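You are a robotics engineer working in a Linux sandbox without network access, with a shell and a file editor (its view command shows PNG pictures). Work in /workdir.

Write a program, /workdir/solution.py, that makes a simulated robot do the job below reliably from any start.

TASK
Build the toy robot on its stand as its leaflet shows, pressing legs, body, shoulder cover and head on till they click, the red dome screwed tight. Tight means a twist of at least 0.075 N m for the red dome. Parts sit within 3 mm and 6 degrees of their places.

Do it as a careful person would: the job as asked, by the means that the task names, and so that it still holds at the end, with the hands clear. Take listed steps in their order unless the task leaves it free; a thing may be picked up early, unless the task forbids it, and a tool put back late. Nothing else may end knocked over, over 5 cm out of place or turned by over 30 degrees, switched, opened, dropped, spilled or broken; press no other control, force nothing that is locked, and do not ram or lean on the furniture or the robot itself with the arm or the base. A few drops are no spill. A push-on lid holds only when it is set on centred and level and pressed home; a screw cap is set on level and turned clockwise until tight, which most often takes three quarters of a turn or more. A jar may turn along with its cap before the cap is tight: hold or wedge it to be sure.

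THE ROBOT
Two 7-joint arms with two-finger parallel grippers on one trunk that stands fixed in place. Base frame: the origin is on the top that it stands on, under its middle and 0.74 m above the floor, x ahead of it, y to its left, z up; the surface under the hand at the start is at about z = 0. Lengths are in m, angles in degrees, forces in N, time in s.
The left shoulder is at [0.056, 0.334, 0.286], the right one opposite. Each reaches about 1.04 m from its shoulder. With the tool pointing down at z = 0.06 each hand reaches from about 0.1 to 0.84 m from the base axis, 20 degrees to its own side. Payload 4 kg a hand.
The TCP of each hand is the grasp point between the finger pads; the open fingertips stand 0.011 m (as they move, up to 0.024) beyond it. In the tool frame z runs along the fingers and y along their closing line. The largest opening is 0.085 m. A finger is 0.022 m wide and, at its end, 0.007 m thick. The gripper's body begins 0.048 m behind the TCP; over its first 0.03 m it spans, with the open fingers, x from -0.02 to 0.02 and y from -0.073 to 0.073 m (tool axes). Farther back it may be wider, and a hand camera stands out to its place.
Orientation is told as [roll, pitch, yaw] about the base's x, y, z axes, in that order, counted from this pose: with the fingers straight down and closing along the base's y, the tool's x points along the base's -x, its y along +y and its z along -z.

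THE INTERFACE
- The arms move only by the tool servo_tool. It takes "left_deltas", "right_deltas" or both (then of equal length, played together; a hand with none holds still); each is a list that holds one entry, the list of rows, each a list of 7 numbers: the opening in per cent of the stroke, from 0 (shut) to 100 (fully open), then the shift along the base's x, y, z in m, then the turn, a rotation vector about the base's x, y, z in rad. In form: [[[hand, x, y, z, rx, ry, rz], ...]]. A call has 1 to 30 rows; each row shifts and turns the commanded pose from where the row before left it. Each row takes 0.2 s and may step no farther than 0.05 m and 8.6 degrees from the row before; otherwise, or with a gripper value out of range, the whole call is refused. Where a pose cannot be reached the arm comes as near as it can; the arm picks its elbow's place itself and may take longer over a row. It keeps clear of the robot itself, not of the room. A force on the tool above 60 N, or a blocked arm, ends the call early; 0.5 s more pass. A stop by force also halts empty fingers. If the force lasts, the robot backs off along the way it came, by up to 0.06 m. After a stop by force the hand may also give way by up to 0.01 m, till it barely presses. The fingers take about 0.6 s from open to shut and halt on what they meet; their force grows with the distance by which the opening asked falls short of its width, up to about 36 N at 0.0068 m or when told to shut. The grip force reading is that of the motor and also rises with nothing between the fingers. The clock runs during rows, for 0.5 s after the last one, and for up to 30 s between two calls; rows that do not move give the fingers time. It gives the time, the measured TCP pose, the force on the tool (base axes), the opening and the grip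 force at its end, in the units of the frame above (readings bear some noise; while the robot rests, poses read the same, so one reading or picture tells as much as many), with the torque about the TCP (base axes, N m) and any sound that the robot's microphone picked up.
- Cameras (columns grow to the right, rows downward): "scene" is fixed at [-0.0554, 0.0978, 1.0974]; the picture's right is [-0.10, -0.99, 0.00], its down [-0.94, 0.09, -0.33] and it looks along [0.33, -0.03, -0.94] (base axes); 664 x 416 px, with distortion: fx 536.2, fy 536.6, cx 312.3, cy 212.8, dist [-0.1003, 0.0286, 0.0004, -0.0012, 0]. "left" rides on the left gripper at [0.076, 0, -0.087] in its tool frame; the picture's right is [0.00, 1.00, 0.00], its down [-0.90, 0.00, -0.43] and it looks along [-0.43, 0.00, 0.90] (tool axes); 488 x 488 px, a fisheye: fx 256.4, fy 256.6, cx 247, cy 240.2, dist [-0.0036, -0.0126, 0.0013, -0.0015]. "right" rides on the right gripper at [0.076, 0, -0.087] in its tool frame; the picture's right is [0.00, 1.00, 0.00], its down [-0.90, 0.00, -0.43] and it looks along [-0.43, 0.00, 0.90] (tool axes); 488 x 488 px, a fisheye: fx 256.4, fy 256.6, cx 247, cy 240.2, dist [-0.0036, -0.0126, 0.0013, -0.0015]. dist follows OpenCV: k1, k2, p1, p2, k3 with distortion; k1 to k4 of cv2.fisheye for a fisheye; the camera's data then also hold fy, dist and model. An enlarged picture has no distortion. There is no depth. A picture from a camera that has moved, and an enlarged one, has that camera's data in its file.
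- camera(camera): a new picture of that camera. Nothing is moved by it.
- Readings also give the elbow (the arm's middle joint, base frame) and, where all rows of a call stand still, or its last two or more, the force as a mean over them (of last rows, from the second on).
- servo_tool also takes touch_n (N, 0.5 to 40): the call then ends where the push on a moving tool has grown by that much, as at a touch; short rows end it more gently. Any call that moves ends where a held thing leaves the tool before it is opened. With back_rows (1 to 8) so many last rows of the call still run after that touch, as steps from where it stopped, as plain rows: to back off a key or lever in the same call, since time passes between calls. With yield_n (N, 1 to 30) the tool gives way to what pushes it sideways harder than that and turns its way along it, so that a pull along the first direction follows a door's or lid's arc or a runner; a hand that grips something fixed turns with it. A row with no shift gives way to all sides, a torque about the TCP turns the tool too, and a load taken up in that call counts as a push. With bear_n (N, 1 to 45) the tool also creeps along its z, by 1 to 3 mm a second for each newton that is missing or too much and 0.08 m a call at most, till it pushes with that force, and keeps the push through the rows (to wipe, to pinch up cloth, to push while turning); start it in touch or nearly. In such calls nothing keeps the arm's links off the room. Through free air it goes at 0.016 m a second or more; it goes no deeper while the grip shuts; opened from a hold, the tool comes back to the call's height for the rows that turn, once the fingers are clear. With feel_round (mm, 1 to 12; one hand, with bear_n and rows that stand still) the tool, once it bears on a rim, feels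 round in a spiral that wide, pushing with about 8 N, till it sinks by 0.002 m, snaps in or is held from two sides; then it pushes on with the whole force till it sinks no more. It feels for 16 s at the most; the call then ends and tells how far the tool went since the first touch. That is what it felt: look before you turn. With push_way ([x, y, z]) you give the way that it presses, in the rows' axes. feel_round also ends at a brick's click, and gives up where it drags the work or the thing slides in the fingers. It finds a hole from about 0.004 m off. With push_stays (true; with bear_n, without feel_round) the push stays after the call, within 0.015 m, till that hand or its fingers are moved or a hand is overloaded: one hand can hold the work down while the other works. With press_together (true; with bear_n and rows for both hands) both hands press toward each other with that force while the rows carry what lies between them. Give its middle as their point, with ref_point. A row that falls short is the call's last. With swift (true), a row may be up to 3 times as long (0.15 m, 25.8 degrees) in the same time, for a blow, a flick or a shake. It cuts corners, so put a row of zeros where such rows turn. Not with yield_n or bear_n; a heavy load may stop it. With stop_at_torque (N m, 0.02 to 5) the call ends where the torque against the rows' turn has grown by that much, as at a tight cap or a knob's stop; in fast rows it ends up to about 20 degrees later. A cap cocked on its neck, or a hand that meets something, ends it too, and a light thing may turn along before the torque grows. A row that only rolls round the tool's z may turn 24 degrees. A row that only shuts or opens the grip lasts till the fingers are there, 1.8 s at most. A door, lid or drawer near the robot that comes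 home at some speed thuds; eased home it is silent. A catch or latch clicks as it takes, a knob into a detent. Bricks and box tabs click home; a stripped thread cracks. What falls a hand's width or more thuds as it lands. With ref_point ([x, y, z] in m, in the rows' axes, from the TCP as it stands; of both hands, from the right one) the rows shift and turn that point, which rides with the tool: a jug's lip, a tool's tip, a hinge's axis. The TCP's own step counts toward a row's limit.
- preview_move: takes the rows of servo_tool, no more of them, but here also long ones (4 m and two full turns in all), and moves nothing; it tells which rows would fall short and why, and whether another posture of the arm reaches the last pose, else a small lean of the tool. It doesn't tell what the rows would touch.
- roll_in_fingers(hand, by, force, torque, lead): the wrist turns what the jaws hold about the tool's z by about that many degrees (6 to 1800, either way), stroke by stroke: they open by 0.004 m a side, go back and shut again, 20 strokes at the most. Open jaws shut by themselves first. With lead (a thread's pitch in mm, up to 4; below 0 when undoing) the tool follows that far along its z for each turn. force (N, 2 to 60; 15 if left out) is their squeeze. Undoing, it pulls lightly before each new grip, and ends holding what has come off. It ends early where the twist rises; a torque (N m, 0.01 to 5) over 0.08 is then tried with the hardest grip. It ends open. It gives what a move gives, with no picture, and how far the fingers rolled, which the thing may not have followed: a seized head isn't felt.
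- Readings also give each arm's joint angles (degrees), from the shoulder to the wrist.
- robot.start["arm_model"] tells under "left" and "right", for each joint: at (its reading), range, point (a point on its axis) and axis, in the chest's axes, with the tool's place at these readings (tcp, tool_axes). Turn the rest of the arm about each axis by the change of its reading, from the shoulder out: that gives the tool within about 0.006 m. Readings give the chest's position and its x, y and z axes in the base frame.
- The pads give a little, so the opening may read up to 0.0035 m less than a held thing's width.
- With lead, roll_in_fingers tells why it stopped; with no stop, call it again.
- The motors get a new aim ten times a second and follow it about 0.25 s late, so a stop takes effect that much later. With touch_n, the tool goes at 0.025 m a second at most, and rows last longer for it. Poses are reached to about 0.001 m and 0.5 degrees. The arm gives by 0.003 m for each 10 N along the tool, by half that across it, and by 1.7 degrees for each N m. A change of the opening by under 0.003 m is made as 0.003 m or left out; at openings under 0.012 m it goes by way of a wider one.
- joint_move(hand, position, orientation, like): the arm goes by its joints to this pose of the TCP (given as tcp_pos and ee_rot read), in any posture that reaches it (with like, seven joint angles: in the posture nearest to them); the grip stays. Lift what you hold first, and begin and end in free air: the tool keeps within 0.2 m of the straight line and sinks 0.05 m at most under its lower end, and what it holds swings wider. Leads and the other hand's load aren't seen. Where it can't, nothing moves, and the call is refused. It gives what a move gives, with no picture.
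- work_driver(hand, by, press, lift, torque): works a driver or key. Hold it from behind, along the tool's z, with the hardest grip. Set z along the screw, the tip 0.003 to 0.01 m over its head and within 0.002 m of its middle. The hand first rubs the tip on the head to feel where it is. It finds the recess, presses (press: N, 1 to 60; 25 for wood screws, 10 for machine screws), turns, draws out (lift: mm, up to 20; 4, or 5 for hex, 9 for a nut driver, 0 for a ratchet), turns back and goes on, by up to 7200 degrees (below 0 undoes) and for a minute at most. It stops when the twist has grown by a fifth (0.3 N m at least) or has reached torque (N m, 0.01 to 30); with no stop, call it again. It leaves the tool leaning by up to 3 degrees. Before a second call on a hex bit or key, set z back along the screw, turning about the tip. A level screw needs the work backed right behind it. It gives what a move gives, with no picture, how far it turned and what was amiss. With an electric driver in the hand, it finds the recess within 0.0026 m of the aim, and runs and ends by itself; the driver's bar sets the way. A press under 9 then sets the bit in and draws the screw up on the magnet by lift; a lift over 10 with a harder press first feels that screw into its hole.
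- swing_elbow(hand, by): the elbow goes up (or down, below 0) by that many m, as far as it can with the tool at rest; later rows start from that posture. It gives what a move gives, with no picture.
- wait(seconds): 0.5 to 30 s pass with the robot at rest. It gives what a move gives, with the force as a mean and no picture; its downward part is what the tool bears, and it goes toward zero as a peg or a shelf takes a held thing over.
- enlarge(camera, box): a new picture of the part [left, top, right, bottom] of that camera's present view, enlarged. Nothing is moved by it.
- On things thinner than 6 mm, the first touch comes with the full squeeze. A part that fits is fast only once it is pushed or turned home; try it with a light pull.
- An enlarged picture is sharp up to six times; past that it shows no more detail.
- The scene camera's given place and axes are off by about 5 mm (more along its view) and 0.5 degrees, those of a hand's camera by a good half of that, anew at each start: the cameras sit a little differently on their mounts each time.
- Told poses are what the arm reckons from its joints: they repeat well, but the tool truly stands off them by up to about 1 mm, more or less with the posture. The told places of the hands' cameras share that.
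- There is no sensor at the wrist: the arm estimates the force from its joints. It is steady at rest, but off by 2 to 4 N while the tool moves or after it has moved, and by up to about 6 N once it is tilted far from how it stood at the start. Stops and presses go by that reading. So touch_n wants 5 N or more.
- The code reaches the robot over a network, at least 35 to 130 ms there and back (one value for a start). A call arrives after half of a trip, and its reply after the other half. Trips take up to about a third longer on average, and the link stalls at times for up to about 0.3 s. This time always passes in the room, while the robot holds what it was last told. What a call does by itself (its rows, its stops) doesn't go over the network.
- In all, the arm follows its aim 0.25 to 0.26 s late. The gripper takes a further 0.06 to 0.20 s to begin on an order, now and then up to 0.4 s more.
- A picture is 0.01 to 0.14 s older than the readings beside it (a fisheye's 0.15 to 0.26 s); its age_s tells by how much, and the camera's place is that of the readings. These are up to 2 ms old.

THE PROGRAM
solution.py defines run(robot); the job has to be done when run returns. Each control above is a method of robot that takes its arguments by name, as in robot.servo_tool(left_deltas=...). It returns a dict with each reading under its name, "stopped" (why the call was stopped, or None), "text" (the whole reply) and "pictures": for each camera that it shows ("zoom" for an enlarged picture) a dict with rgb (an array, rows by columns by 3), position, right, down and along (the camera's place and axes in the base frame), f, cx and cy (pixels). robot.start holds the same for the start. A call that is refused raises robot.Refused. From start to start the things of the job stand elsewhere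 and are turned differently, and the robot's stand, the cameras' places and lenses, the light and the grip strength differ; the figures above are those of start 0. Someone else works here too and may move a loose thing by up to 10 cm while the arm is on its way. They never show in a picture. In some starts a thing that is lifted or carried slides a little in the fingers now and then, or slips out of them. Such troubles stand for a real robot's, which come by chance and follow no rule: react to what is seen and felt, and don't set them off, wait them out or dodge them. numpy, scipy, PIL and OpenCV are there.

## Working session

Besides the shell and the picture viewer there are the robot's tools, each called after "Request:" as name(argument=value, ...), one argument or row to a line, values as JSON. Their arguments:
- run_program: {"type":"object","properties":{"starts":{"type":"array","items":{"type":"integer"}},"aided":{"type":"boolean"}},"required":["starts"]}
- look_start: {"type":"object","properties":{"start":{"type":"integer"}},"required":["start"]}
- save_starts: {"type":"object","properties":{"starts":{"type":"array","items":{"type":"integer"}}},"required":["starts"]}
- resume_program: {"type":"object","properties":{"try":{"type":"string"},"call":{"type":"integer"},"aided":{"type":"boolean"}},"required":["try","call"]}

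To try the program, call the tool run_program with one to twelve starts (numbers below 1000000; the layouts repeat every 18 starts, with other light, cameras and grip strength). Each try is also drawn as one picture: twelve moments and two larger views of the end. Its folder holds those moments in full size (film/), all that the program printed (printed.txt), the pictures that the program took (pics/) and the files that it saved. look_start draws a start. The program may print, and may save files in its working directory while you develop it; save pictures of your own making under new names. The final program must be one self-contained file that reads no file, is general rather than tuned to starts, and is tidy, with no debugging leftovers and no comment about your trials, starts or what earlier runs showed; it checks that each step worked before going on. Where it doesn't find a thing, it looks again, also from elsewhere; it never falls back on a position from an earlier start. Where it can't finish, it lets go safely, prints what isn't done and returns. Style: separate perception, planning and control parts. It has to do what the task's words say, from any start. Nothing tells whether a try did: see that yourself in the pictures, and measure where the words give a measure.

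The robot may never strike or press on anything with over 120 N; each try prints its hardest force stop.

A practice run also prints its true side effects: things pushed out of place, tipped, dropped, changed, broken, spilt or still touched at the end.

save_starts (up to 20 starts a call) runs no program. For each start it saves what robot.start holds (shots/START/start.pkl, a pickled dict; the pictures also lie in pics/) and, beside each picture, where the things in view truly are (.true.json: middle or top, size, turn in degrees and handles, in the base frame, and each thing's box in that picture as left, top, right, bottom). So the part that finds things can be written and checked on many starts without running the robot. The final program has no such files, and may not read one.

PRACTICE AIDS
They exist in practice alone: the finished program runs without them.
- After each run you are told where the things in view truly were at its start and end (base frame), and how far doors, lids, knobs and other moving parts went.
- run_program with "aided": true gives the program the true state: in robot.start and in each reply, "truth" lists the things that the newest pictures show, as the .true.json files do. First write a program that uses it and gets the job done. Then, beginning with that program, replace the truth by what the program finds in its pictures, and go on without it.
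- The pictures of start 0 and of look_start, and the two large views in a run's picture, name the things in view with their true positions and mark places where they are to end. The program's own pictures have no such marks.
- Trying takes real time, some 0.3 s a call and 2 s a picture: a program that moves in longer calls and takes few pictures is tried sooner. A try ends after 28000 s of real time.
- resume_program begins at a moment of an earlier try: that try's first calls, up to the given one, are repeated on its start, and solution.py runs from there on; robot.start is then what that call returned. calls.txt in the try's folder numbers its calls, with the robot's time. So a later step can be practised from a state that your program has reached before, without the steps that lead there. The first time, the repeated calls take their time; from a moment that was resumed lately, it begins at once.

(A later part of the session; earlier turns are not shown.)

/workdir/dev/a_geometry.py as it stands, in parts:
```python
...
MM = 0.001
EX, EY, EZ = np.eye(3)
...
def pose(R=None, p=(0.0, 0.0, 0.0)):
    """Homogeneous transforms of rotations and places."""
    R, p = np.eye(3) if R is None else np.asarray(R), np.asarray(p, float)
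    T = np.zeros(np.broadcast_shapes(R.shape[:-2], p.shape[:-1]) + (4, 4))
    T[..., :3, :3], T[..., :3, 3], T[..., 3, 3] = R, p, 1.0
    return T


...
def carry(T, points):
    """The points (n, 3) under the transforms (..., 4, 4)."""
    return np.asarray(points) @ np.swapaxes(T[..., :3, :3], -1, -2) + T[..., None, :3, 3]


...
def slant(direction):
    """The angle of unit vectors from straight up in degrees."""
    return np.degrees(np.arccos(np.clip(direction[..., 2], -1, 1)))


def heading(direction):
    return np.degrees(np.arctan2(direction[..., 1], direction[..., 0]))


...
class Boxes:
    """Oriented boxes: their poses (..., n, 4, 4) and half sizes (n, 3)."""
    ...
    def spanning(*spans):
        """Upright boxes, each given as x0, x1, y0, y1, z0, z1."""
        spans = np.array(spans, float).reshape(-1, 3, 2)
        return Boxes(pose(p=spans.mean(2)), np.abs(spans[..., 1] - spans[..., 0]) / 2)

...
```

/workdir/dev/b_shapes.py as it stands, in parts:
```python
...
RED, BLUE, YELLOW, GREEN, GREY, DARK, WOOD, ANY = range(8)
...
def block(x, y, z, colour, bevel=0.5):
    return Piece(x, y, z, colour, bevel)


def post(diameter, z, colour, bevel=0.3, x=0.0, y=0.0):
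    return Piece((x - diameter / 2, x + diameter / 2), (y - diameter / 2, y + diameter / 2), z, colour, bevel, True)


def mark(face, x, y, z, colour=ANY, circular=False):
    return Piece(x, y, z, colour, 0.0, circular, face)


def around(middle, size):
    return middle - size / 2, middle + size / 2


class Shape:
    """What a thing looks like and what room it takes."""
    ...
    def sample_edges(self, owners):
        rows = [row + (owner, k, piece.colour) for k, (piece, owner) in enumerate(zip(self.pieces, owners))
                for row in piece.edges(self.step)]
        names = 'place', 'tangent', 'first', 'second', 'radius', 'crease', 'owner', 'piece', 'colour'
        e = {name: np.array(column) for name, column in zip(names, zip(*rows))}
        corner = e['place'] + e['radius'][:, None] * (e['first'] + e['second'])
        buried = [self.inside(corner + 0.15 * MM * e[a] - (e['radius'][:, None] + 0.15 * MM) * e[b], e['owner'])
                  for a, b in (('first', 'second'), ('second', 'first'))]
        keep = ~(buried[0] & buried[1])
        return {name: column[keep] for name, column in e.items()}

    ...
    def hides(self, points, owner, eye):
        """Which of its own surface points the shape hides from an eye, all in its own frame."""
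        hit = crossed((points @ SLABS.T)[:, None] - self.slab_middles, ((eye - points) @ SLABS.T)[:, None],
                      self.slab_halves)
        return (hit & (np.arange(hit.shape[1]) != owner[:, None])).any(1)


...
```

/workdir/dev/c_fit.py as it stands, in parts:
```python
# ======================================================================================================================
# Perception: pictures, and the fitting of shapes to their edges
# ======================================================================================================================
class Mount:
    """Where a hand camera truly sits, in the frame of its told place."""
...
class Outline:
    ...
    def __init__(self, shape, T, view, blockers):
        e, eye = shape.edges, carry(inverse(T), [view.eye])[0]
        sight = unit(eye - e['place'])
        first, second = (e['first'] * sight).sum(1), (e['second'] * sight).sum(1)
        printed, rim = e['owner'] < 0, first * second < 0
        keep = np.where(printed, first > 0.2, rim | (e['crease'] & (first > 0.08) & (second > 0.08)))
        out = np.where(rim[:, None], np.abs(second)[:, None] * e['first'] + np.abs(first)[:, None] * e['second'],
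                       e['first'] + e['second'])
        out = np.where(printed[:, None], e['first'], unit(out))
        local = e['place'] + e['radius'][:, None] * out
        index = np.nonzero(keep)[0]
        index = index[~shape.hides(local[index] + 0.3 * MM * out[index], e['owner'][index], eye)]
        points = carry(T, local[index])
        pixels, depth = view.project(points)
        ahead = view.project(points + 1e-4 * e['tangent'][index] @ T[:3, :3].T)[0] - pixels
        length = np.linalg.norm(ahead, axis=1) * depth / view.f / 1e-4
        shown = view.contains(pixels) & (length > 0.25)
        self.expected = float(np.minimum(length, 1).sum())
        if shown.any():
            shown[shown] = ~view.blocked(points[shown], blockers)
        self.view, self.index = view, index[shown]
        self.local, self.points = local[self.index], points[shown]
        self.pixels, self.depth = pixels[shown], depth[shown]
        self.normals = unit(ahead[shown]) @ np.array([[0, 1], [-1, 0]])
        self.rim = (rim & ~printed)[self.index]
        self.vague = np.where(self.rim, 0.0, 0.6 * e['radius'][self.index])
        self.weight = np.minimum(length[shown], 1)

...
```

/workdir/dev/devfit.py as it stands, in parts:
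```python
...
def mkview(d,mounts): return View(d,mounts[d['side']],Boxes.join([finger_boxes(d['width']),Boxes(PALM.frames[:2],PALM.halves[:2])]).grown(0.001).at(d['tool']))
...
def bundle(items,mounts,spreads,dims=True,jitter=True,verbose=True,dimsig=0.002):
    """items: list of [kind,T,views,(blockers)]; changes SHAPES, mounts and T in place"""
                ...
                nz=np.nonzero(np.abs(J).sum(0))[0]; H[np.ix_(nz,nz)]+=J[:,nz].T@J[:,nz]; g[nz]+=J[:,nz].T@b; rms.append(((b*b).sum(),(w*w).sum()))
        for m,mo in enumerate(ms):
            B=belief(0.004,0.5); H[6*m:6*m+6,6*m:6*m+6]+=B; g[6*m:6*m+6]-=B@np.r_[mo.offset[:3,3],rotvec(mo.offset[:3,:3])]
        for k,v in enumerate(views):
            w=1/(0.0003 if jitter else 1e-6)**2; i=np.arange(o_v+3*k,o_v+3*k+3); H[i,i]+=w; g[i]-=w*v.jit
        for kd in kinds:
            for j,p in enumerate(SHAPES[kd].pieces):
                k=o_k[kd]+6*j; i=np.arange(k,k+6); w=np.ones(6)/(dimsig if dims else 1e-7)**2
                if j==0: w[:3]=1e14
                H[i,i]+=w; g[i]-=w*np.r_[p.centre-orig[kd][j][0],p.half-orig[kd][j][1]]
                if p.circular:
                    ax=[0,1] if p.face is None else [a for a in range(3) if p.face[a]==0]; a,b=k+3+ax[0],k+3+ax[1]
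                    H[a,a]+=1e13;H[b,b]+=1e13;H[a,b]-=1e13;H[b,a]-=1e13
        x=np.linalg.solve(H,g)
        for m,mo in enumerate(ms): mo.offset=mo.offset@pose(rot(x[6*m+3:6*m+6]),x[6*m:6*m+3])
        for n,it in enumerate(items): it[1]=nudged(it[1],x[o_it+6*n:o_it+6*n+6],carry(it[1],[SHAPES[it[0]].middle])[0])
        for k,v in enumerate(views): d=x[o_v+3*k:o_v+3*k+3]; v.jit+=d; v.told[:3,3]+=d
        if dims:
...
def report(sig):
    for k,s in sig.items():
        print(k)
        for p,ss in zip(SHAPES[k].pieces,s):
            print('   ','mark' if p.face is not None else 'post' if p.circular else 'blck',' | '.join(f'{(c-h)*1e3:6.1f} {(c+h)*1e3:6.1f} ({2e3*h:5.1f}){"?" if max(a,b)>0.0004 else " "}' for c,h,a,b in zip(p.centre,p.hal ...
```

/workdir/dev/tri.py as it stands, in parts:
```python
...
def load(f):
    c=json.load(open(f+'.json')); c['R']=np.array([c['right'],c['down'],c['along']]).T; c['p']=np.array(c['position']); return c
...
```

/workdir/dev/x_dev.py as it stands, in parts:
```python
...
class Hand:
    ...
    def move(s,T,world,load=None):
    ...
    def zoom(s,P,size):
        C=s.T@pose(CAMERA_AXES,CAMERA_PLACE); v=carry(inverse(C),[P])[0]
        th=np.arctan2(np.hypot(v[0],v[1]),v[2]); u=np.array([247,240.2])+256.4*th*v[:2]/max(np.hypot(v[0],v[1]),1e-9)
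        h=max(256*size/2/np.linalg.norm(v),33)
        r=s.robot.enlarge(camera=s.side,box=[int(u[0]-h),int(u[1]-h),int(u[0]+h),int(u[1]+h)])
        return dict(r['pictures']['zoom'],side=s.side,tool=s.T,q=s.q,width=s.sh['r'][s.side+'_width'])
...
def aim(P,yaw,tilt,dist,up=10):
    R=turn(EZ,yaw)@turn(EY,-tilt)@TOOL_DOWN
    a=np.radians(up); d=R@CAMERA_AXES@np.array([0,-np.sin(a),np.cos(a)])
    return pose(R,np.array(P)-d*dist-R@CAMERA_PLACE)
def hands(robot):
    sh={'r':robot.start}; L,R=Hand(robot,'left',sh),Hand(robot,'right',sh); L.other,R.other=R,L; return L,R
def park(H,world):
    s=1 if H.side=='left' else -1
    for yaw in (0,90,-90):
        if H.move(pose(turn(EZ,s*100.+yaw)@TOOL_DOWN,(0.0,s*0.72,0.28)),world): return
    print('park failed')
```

View /workdir/pics/m.png

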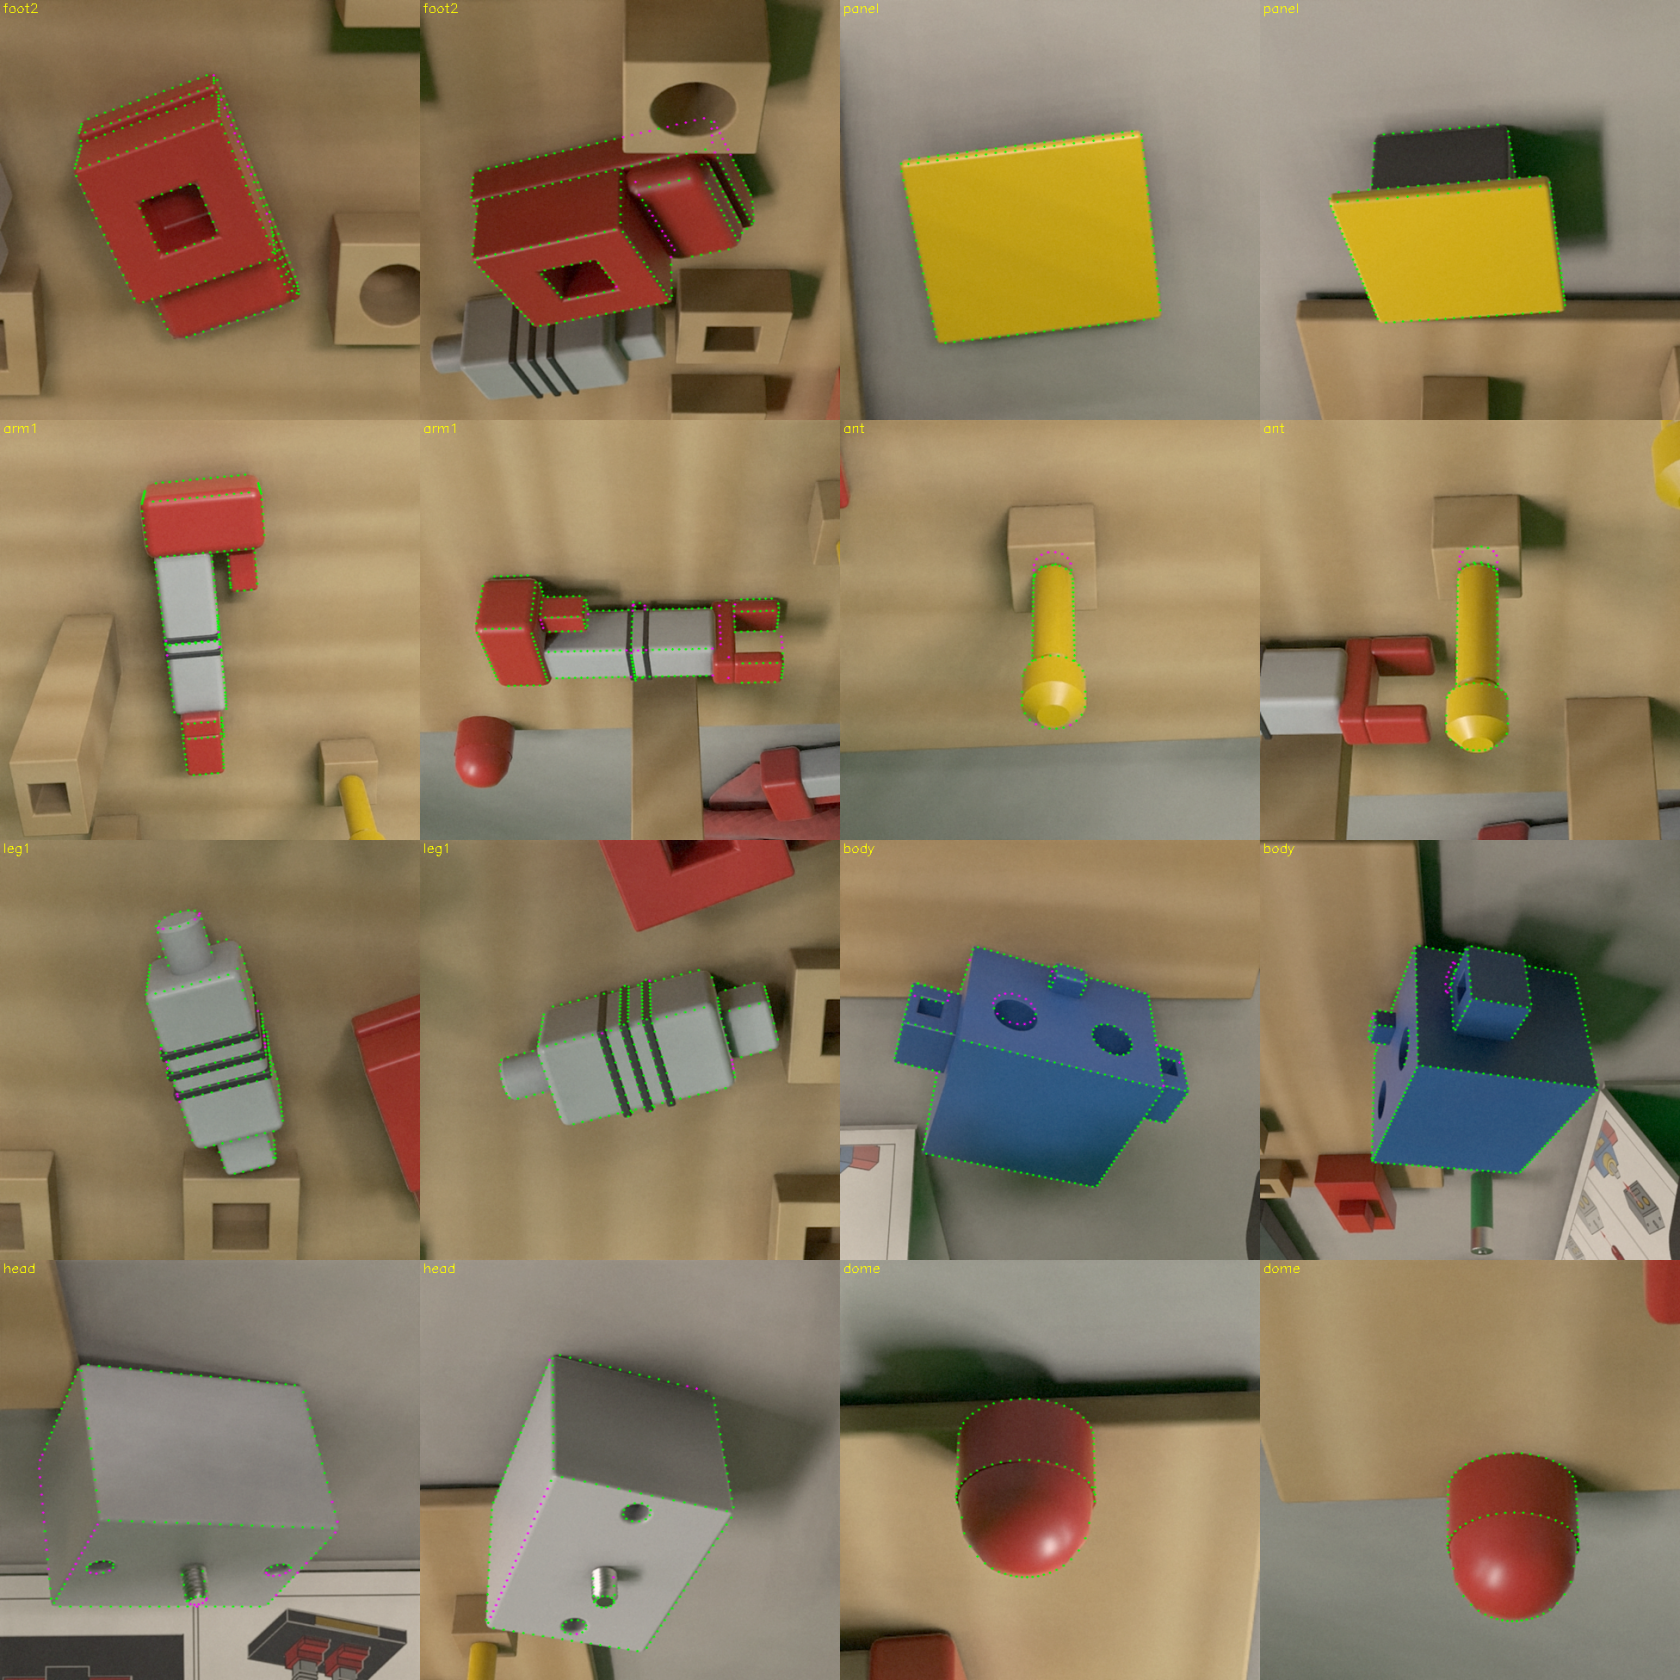

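```bash
cd /workdir; cat > dev/b_models.py <<'E'


SHAPES = {
    'stand': Shape(block(150, 110, (0, 18), DARK, 0.8),
                   *[mark(EZ, around(x, 34), around(0, 58), (18, 18)) for x in (-24, 24)],
                   mark(-EY, 80, (-55, -55), (2, 16), YELLOW), step=3.5),
    'foot': Shape(block(32, 56, (0, 9), RED, 0.8), block(32, (-8, 26), (9, 24), RED, 0.5),
                  block(30, (-26, -9), (6, 15), RED, 2.5), mark(EZ, 13, around(8, 13), (24, 24))),
    'leg': Shape(block(21, 21, (11, 51), GREY, 1.5), block(12, 12, (0, 11), GREY, 1.0), post(10, (51, 62), GREY, 0.8),
                 *[block(22, 22, around(z, 2), DARK, 0.3) for z in (26, 31, 36)]),
    'hip': Shape(block(78, 34, (0, 18), RED, 0.8), block(30, 16, (18, 28), RED, 0.8),
                 *[mark(-EZ, around(x, 11), 11, (0, 0), circular=True) for x in (-24, 24)]),
    'body': Shape(block(70, 50, (0, 62), BLUE, 0.3), block(12, (-18, -10), (62, 70), BLUE, 0.8),
                  *[block((s * 35, s * 53), 22, (30, 50), BLUE, 0.5) for s in (-1, 1)],
                  *[mark(EZ, around(s * 45, 9), 9, (50, 50)) for s in (-1, 1)],
                  *[mark(EZ, around(s * 18, 15), around(5, 15), (62, 62), circular=True) for s in (-1, 1)],
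                  mark(-EZ, 31, 17, (0, 0)), step=2.5),
    'battery': Shape(post(14, (0, 36), GREEN), post(14, (36, 48.5), ANY), post(5.5, (48.5, 50), ANY), step=1.5),
    'panel': Shape(block(44, (-3, 0), (0, 50), YELLOW, 0.8), block(28, (-18, -3), (29, 49), DARK, 1.0)),
    'cover': Shape(block(70, 50, (0, 20), BLUE, 0.3), block(14, 14, (20, 42), GREY, 0.8),
                   mark(-EY, 40, (-25, -25), (5, 15), YELLOW), step=2.5),
    'arm': Shape(block((-10, 24), 21, (72, 90), RED, 2.5), block(16, 16, (18, 72), GREY, 1.5),
                 block(around(17, 8), 8, (58, 72), RED, 0.8), block(12, 24, (13, 18), RED, 1.0),
                 *[block(12, (s * 6, s * 12), (0, 13), RED, 1.0) for s in (-1, 1)],
                 *[block(17, 17, around(z, 1.6), DARK, 0.3) for z in (42.5, 46.5)]),
    'collar': Shape(post(36, (0, 10), YELLOW, 0.2), *[mark(s * EZ, 21, 21, (z, z), circular=True)
                                                     for s, z in ((1, 10), (-1, 0))]),
    'head': Shape(block(56, 42, (0, 40), GREY, 0.8), post(5, (40, 49), ANY, 0.8),
                  *[mark(EZ, around(x, 6), 6, (40, 40), circular=True) for x in (-22, 22)],
                  *[mark(-EY, around(x, 12), (-21, -21), around(25, 12), YELLOW, True) for x in (-12, 12)],
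                  mark(-EY, 28, (-21, -21), (8, 14)), step=2.5),
    'dome': Shape(post(23, (0, 12), RED), post(21, (12, 25), RED, 9.5), step=1.5),
    'antenna': Shape(post(5, (0, 10), YELLOW), post(8, (10, 42), YELLOW), post(12, (42, 52), YELLOW, 3.5), step=1.5),
}
E
python3 - <<'E'
import re
s=open('/workdir/dev/b_shapes.py').read()
s=s.replace("keep = ~(buried[0] & buried[1])","keep = ~(buried[0] & buried[1]) | (e['owner'] < 0)")
open('/workdir/dev/b_shapes.py','w').write(s)
s=open('/workdir/dev/devfit.py').read()
s=s.replace("if j==0: w[:3]=1e14","if j==0: w[:3]=1e14\n                if p.face is not None: w[:3]+=1e14*np.abs(p.face)")
open('/workdir/dev/devfit.py','w').write(s)
s=open('/workdir/dev/c_fit.py').read()
s=s.replace("index = index[~shape.hides(local[index] + 0.3 * MM * out[index], e['owner'][index], eye)]","index = index[~shape.hides(local[index] + 0.4 * MM * out[index], e['owner'][index], eye)]")
open('/workdir/dev/c_fit.py','w').write(s)
E
cat > /tmp/t.py <<'E'
exec(open('/workdir/dev/devfit.py').read())
D=pickle.load(open('/workdir/runs/006_start0/out.pkl','rb'))
mounts={'left':Mount(),'right':Mount()}
V={}
for d in D:
    if d['name']!='wide': V.setdefault(d['name'],[]).append(mkview(d,mounts))
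init,mo=pickle.load(open('/tmp/fit0.pkl','rb'))
for k in mo: mounts[k].offset=mo[k]
items={n:[k,T,V[n]] for n,(k,T) in init.items()}
for n,d in dict(hip=(0,0,1),body=(0,0,1),leg1=(0,0,1),arm1=(2,0,.7),ant=(0,0,-3)).items(): items[n][1]=items[n][1]@pose(p=np.array(d)*MM)
bundle(list(items.values()),mounts,np.geomspace(0.001,0.0004,6),False)
sig=bundle(list(items.values()),mounts,list(np.geomspace(0.001,0.0003,10)))
report({k:sig[k] for k in ('arm','body','cover','head','leg','antenna','stand','foot','hip','battery')})
for n,it in items.items(): print(n,carry(it[1],[SHAPES[it[0]].middle])[0]*1000,heading(it[1][:3,0]).round(1),slant(it[1][:3,2]).round(1))
E
python3 /tmp/t.py | cut -c1-100
cat > /tmp/e1.py <<'E'
def window(H,x,y,h):
    pts=np.array([[x-h,y],[x+h,y],[x,y-h],[x,y+h]]); r=np.linalg.norm(pts,axis=1,keepdims=True)+1e-9
    u=np.array([247,240.2])+256.4*pts/r*np.arctan(r)
    r=H.robot.enlarge(camera=H.side,box=[int(u[0,0]),int(u[2,1]),int(u[1,0]),int(u[3,1])])
    return dict(r['pictures']['zoom'],side=H.side,tool=H.T,q=H.q,width=H.sh['r'][H.side+'_width'])
def run(robot):
    L,R=hands(robot)
    world=Boxes.spanning((0.1,0.6,-1.2,1.2,0,0.1),(0.50,0.7,-1.2,1.2,0,0.2),(0.56,0.7,-1.2,1.2,0,0.3))
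    y0=max([t for t in robot.start['truth'] if t['name']=='robot antenna'],key=lambda t:t['centre'][0])['centre'][1]+0.19
    out=[]
    for H,ys in ((L,(0.32,0.12)),(R,(-0.12,-0.32))):
        if y0>0.3 and H is R: ys=(-0.17,-0.34)
        park(H.other,world)
        for yaw,x in ((0,0.30),(180,0.32)):
            for y in (ys if yaw==0 else ys[::-1]):
                for tilt in (-10,0,-20,10,20):
                    if H.move(aim((x,y0+y,0),yaw,tilt,0.36,10),world): break
                else: print('skip',H.side,yaw,y); continue
                out.append(dict(window(H,0,-0.3,0.75),name='wide'))
                for a in (-.3,.3):
                    for b in (-.55,0.05): out.append(dict(window(H,a,b,0.33),name='tile'))
    for t in robot.start['truth']:
        if t['name']=='robot body' and t['tilt']==0:
            park(R,world)
            for yaw in (-50,0,50):
                if L.move(aim(t['centre'],yaw,25,0.26,0),world): out.append(dict(L.zoom(t['centre'],0.12),name='body'))
    pickle.dump((out,robot.start['truth']),open('out.pkl','wb'))
E
cat dev/a_geometry.py dev/d_kinematics.py dev/x_dev.py /tmp/e1.py | sed 's/dq>2 or/dq>12 or/' > solution.py
```

```text
rms mm 0.1711969621430116 jit [0.24 0.22 0.17] [array([ 2.78, -2.85, -1.07,  0.1 ,  0.25, -0.3 ]), a
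rms mm 0.12231731205914469 jit [0.22 0.17 0.17] [array([ 3.3 , -2.97, -2.08,  0.07,  0.14, -0.19]), 
arm
    blck   -9.7   23.7 ( 33.5)  |  -10.3   10.3 ( 20.6)  |   72.3   89.7 ( 17.4) 
    blck   -8.1    8.2 ( 16.2)  |   -8.2    7.7 ( 15.9)  |   18.2   72.3 ( 54.1)?
    blck   13.0   20.9 (  7.8)  |   -4.5    3.5 (  8.0)  |   58.1   71.3 ( 13.2) 
    blck   -6.1    6.2 ( 12.3)  |  -10.3   11.7 ( 22.0)  |   13.7   18.0 (  4.3) 
    blck   -6.2    5.6 ( 11.7)  |  -12.0   -7.5 (  4.5)  |   -0.2   13.5 ( 13.7) 
    blck   -5.9    6.3 ( 12.2)  |    7.4   12.0 (  4.6)  |   -0.3   13.2 ( 13.5) 
    blck   -8.1    8.3 ( 16.3)  |   -8.3    9.7 ( 18.0)  |   41.5   41.5 (  0.0) 
    blck   -8.0    8.3 ( 16.3)  |   -8.3    9.4 ( 17.7)  |   44.8   46.7 (  1.9) 
body
    blck  -35.3   35.3 ( 70.5)  |  -25.2   25.2 ( 50.5)  |   -0.2   62.2 ( 62.4) 
    blck   -5.9    6.0 ( 12.0)  |  -17.7  -10.4 (  7.3)  |   62.0   70.3 (  8.3)?
    blck  -53.4  -35.0 ( 18.4)? |  -11.1   11.0 ( 22.1)  |   30.1   50.1 ( 20.0) 
    blck   35.0   53.3 ( 18.3)? |  -10.8   11.4 ( 22.2)  |   30.2   50.1 ( 19.9) 
    mark  -49.7  -41.1 (  8.6)? |   -3.9    4.2 (  8.1)  |   50.0   50.0 (  0.0)?
    mark   41.4   49.6 (  8.3)  |   -3.7    4.4 (  8.1)  |   50.0   50.0 (  0.0)?
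    mark  -25.1  -10.2 ( 14.9)  |   -0.7   14.2 ( 14.9)  |   62.0   62.0 (  0.0)?
    mark   10.2   25.1 ( 15.0)  |   -0.6   14.3 ( 15.0)  |   62.0   62.0 (  0.0)?
    mark  -15.5   15.6 ( 31.1)  |   -8.7    8.1 ( 16.8)  |   -0.0   -0.0 (  0.0)?
cover
    blck  -35.1   35.1 ( 70.3)  |  -25.0   25.0 ( 50.0)  |   -0.1   20.1 ( 20.1) 
    blck   -7.0    7.0 ( 14.0)  |   -7.1    6.8 ( 13.9)  |   20.0   42.1 ( 22.1)?
    mark  -20.0   20.0 ( 40.0)? |  -25.0  -25.0 (  0.0)? |    5.0   15.0 ( 10.0)?
head
    blck  -28.2   28.2 ( 56.4)  |  -20.9   20.9 ( 41.7)  |   -0.2   40.2 ( 40.4) 
    post   -2.7    2.1 (  4.8)  |   -2.4    2.4 (  4.8)  |   40.1   48.4 (  8.3)?
    mark  -24.8  -18.7 (  6.0)  |   -2.9    3.2 (  6.0)  |   40.0   40.0 (  0.0)?
    mark   18.6   24.5 (  5.9)  |   -2.8    3.1 (  5.9)  |   40.0   40.0 (  0.0)?
    mark  -18.1   -6.2 ( 12.0)  |  -21.0  -21.0 (  0.0)? |   18.5   30.5 ( 12.0) 
    mark    6.2   18.4 ( 12.2)  |  -21.0  -21.0 (  0.0)? |   18.8   30.9 ( 12.2) 
    mark  -14.0   14.3 ( 28.3)  |  -21.0  -21.0 (  0.0)? |    6.3   13.4 (  7.2) 
leg
    blck  -10.5   10.5 ( 21.0)  |  -10.4   10.4 ( 20.8)  |   10.9   51.1 ( 40.2) 
    blck   -6.1    6.0 ( 12.2)  |   -6.2    5.8 ( 12.1)  |   -0.2   10.6 ( 10.8) 
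    post   -4.9    4.9 (  9.8)  |   -4.8    5.0 (  9.8)  |   50.9   62.2 ( 11.3)?
    blck  -11.0   11.1 ( 22.1)  |  -10.9   10.9 ( 21.7)  |   24.9   26.9 (  2.0) 
    blck  -11.1   11.1 ( 22.3)  |  -10.8   10.9 ( 21.6)  |   30.0   32.0 (  2.0) 
    blck  -10.4   11.0 ( 21.5)  |  -10.9   10.9 ( 21.9)  |   35.0   37.0 (  2.0) 
antenna
    post   -3.7    3.7 (  7.4)  |   -3.7    3.7 (  7.4)  |    1.2    8.8 (  7.7) 
    post   -3.8    4.4 (  8.2)  |   -3.6    4.5 (  8.2)  |    8.7   42.1 ( 33.4)?
    post   -5.6    6.3 ( 11.9)  |   -5.5    6.4 ( 11.9)  |   38.7   48.6 (  9.8) 
stand
    blck  -75.3   75.3 (150.5)  |  -55.1   55.1 (110.2)  |   -0.1   18.1 ( 18.3) 
    mark  -42.0   -8.9 ( 33.1)  |  -29.0   28.5 ( 57.5)  |   18.0   18.0 (  0.0)?
    mark    8.7   41.8 ( 33.1)  |  -29.1   28.5 ( 57.6)  |   18.0   18.0 (  0.0)?
    mark  -40.6   40.5 ( 81.0)  |  -55.0  -55.0 (  0.0)? |    2.1   16.4 ( 14.3) 
foot
    blck  -15.9   15.9 ( 31.8)  |  -28.1   28.1 ( 56.2)  |    0.1    8.9 (  8.9) 
    blck  -15.9   16.1 ( 32.0)  |   -7.9   26.0 ( 34.0)  |    8.7   24.1 ( 15.4) 
    blck  -15.1   15.3 ( 30.4)  |  -25.7  -10.0 ( 15.7)  |    6.0   14.8 (  8.8)?
    mark   -6.5    6.6 ( 13.1)  |    1.4   14.6 ( 13.2)  |   24.0   24.0 (  0.0)?
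hip
    blck  -39.1   39.1 ( 78.2)  |  -17.0   17.0 ( 34.0)  |   -0.0   18.0 ( 18.1) 
    blck  -15.2   14.9 ( 30.1)  |   -8.1    8.3 ( 16.4)  |   18.1   27.8 (  9.7) 
    mark  -29.5  -18.5 ( 11.0)? |   -5.5    5.5 ( 11.0)? |    0.0    0.0 (  0.0)?
    mark   18.5   29.5 ( 11.0)? |   -5.5    5.5 ( 11.0)? |    0.0    0.0 (  0.0)?
battery
    post   -6.9    6.9 ( 13.7)  |   -6.9    6.9 ( 13.7)  |   -0.0   36.0 ( 36.0) 
    post   -6.9    7.0 ( 13.9)  |   -7.0    6.9 ( 13.9)  |   35.9   49.0 ( 13.1) 
    post   -2.7    2.7 (  5.4)  |   -2.8    2.6 (  5.4)  |   47.4   51.1 (  3.7)?
stand [259.4  103.3    7.74] -91.1 0.1
foot2 [305.65 355.23  20.24] 111.1 0.1
foot1 [194.03 224.64  16.68] -91.2 12.8
hip [389.58 226.81  22.01] -87.0 0.3
bat1 [464.85 215.39  25.03] 98.2 0.2
panel [251.34 517.6    8.23] -172.4 90.2
arm1 [ 330.02 -204.65   19.56] 95.3 91.7
collar [ 187.16 -258.14    4.79] 60.4 0.4
ant [ 386.94 -159.61   38.39] -5.8 0.3
leg1 [287.   298.95  18.76] -74.4 90.1
body [453.56 392.13  32.89] -108.6 86.3
cover [188.84 -34.42  24.72] -88.1 10.8
head [457.49  -1.97  28.57] 69.5 10.4
dome [ 270.71 -293.03   20.9 ] -48.8 0.1
```

Request:
run_program(
  starts=[10,2],
  aided=true,
)

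```text
start 10: the program ran to its end; ended at 95 s after 67 calls; force stops 0; side effects: none; picture: runs/007_start10/film.png
truly, at the start (base frame, m): robot stand middle [0.292, 0.04, 0.009], turned -96.0 degrees; robot foot middle [0.201, 0.149, 0.017], turned 79.0 degrees; robot foot middle [0.214, 0.26, 0.021], turned 118.0 degrees; robot hip block middle [0.363, 0.237, 0.023], turned -101.0 degrees; green battery middle [0.319, 0.316, 0.034], turned 67.0 degrees; green battery middle [0.469, 0.389, 0.007], turned 86.0 degrees; robot chest panel middle [0.172, 0.364, 0.009], turned 128.0 degrees; robot arm middle [0.295, -0.194, 0.02], turned 43.0 degrees; robot arm middle [0.382, -0.321, 0.018], turned 25.0 degrees; robot collar middle [0.449, -0.216, 0.012], turned -20.0 degrees; robot antenna middle [0.414, -0.126, 0.037], turned -90.0 degrees; robot antenna middle [0.379, -0.197, 0.037], turned -90.0 degrees; robot leg middle [0.31, 0.215, 0.02], turned -5.0 degrees; robot leg middle [0.448, 0.233, 0.011], turned 18.0 degrees; robot body middle [0.393, 0.345, 0.044], turned -93.0 degrees; robot shoulder cover middle [0.165, -0.085, 0.021], turned 129.0 degrees
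truly, at the end (base frame, m): robot stand middle [0.292, 0.04, 0.009], turned -96.0 degrees; robot foot middle [0.201, 0.149, 0.017], turned 79.0 degrees; robot foot middle [0.214, 0.26, 0.021], turned 118.0 degrees; robot hip block middle [0.363, 0.237, 0.023], turned -101.0 degrees; green battery middle [0.319, 0.316, 0.034], turned 67.0 degrees; green battery middle [0.469, 0.389, 0.007], turned 86.0 degrees; robot chest panel middle [0.172, 0.364, 0.009], turned 128.0 degrees; robot arm middle [0.295, -0.194, 0.02], turned 43.0 degrees; robot arm middle [0.382, -0.321, 0.018], turned 25.0 degrees; robot collar middle [0.449, -0.216, 0.012], turned -20.0 degrees; robot antenna middle [0.414, -0.126, 0.037], turned -90.0 degrees; robot antenna middle [0.379, -0.197, 0.037], turned -90.0 degrees; robot leg middle [0.31, 0.215, 0.02], turned -5.0 degrees; robot leg middle [0.448, 0.233, 0.011], turned 18.0 degrees; robot body middle [0.393, 0.345, 0.044], turned -93.0 degrees; robot shoulder cover middle [0.165, -0.085, 0.021], turned 129.0 degrees
dq 15.710589987314851 None [-51.  -9.   5. 123. 156. -75. 114.] [ 41.  -1.  -3. 133.  31.  54.  66.] [ 26.  -1. -18. 133.  31.  54.  67.]

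start 2: the program ran to its end; ended at 72 s after 51 calls; force stops 1, the hardest at 60 N; side effects: none; picture: runs/007_start2/film.png
truly, at the start (base frame, m): robot stand middle [0.325, 0.54, 0.009], turned -99.0 degrees; robot foot middle [0.096, 0.675, 0.012], turned 174.0 degrees; robot foot middle [0.189, 0.734, 0.017], turned -60.0 degrees; robot hip block middle [0.445, 0.732, 0.022], turned -115.0 degrees; green battery middle [0.457, 0.915, 0.025], turned 13.0 degrees; green battery middle [0.263, 0.765, 0.034], turned -32.0 degrees; robot chest panel middle [0.223, 0.966, 0.009], turned 12.0 degrees; robot arm middle [0.233, 0.175, 0.017], turned -37.0 degrees; robot arm middle [0.391, 0.166, 0.016], turned -146.0 degrees; robot collar middle [0.325, 0.327, 0.014], turned 172.0 degrees; robot antenna middle [0.41, 0.375, 0.037], turned -90.0 degrees; robot antenna middle [0.375, 0.305, 0.037], turned -90.0 degrees; robot leg middle [0.306, 0.734, 0.02], turned 125.0 degrees; robot leg middle [0.461, 0.857, 0.011], turned -78.0 degrees; robot body middle [0.392, 0.86, 0.044], turned -90.0 degrees; robot shoulder cover middle [0.25, 0.385, 0.03], turned -90.0 degrees
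truly, at the end (base frame, m): robot stand middle [0.325, 0.54, 0.009], turned -99.0 degrees; robot foot middle [0.096, 0.675, 0.012], turned 174.0 degrees; robot foot middle [0.189, 0.734, 0.017], turned -60.0 degrees; robot hip block middle [0.445, 0.732, 0.022], turned -115.0 degrees; green battery middle [0.457, 0.915, 0.025], turned 13.0 degrees; green battery middle [0.263, 0.765, 0.034], turned -32.0 degrees; robot chest panel middle [0.223, 0.966, 0.009], turned 12.0 degrees; robot arm middle [0.233, 0.175, 0.017], turned -37.0 degrees; robot arm middle [0.391, 0.166, 0.016], turned -146.0 degrees; robot collar middle [0.325, 0.327, 0.014], turned 172.0 degrees; robot antenna middle [0.375, 0.305, 0.037], turned -90.0 degrees; robot leg middle [0.306, 0.734, 0.02], turned 125.0 degrees; robot leg middle [0.461, 0.857, 0.011], turned -78.0 degrees; robot body middle [0.392, 0.86, 0.044], turned -90.0 degrees; robot shoulder cover middle [0.25, 0.385, 0.03], turned -90.0 degrees; robot head middle [0.186, 0.293, 0.028], turned 83.0 degrees
dq 29.239426215428086 stopped (right hand): the force on the tool passed its limit at 60 N (the readings are from after the stop); the commanded pose is now the measured one [ 53.  26.   4.  71.  -2.  83. 131.] [ 26. -38.  91.  98.  38.  83. 140.] [ 32. -20.  62.  93.  28.  83. 135.]
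skip right 0 -0.17
skip right 180 -0.17
dq 12.055087900479252 stopped (right hand): the arm was blocked (hand on something outside); the commanded pose is now the measured one [ 73.  40.   2.  57.   8.  79. -73.] [  50.   -2.   -7.   30.   21.   52. -116.] [  56.   10.   -9.   39.   14.   62. -110.]
dq 25.165048206896518 stopped (right hand): the arm was blocked; the commanded pose is now the measured one [  90.  -16.  -50.   29.   53.   43. -157.] [ 126.  -25. -111.   95.  -24.   77. -153.] [ 114.  -23.  -86.   73.   -1.   64. -152.]
```

```bash
cd /workdir; ls dev runs runs/007_start2 runs/007_start2/film; wc -l dev/*.py
```

```text
dev:
a_geometry.py
b_models.py
b_shapes.py
c_fit.py
d_kinematics.py
devfit.py
lib0.py
show.py
tri.py
x_dev.py

runs:
002_start16
003_start0
004_start0
005_start7
006_start0
007_start10
007_start2

runs/007_start2:
calls.txt
film
film.png
out.pkl
pics
printed.txt
solution.py

runs/007_start2/film:
00_0s.png
01_5s.png
02_12s.png
03_17s.png
04_22s.png
05_32s.png
06_38s.png
07_51s.png
08_57s.png
09_63s.png
10_69s.png
11_72s.png
  153 dev/a_geometry.py
   34 dev/b_models.py
  144 dev/b_shapes.py
  173 dev/c_fit.py
  246 dev/d_kinematics.py
   79 dev/devfit.py
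   45 dev/lib0.py
   10 dev/show.py
   25 dev/tri.py
   58 dev/x_dev.py
  967 total
```

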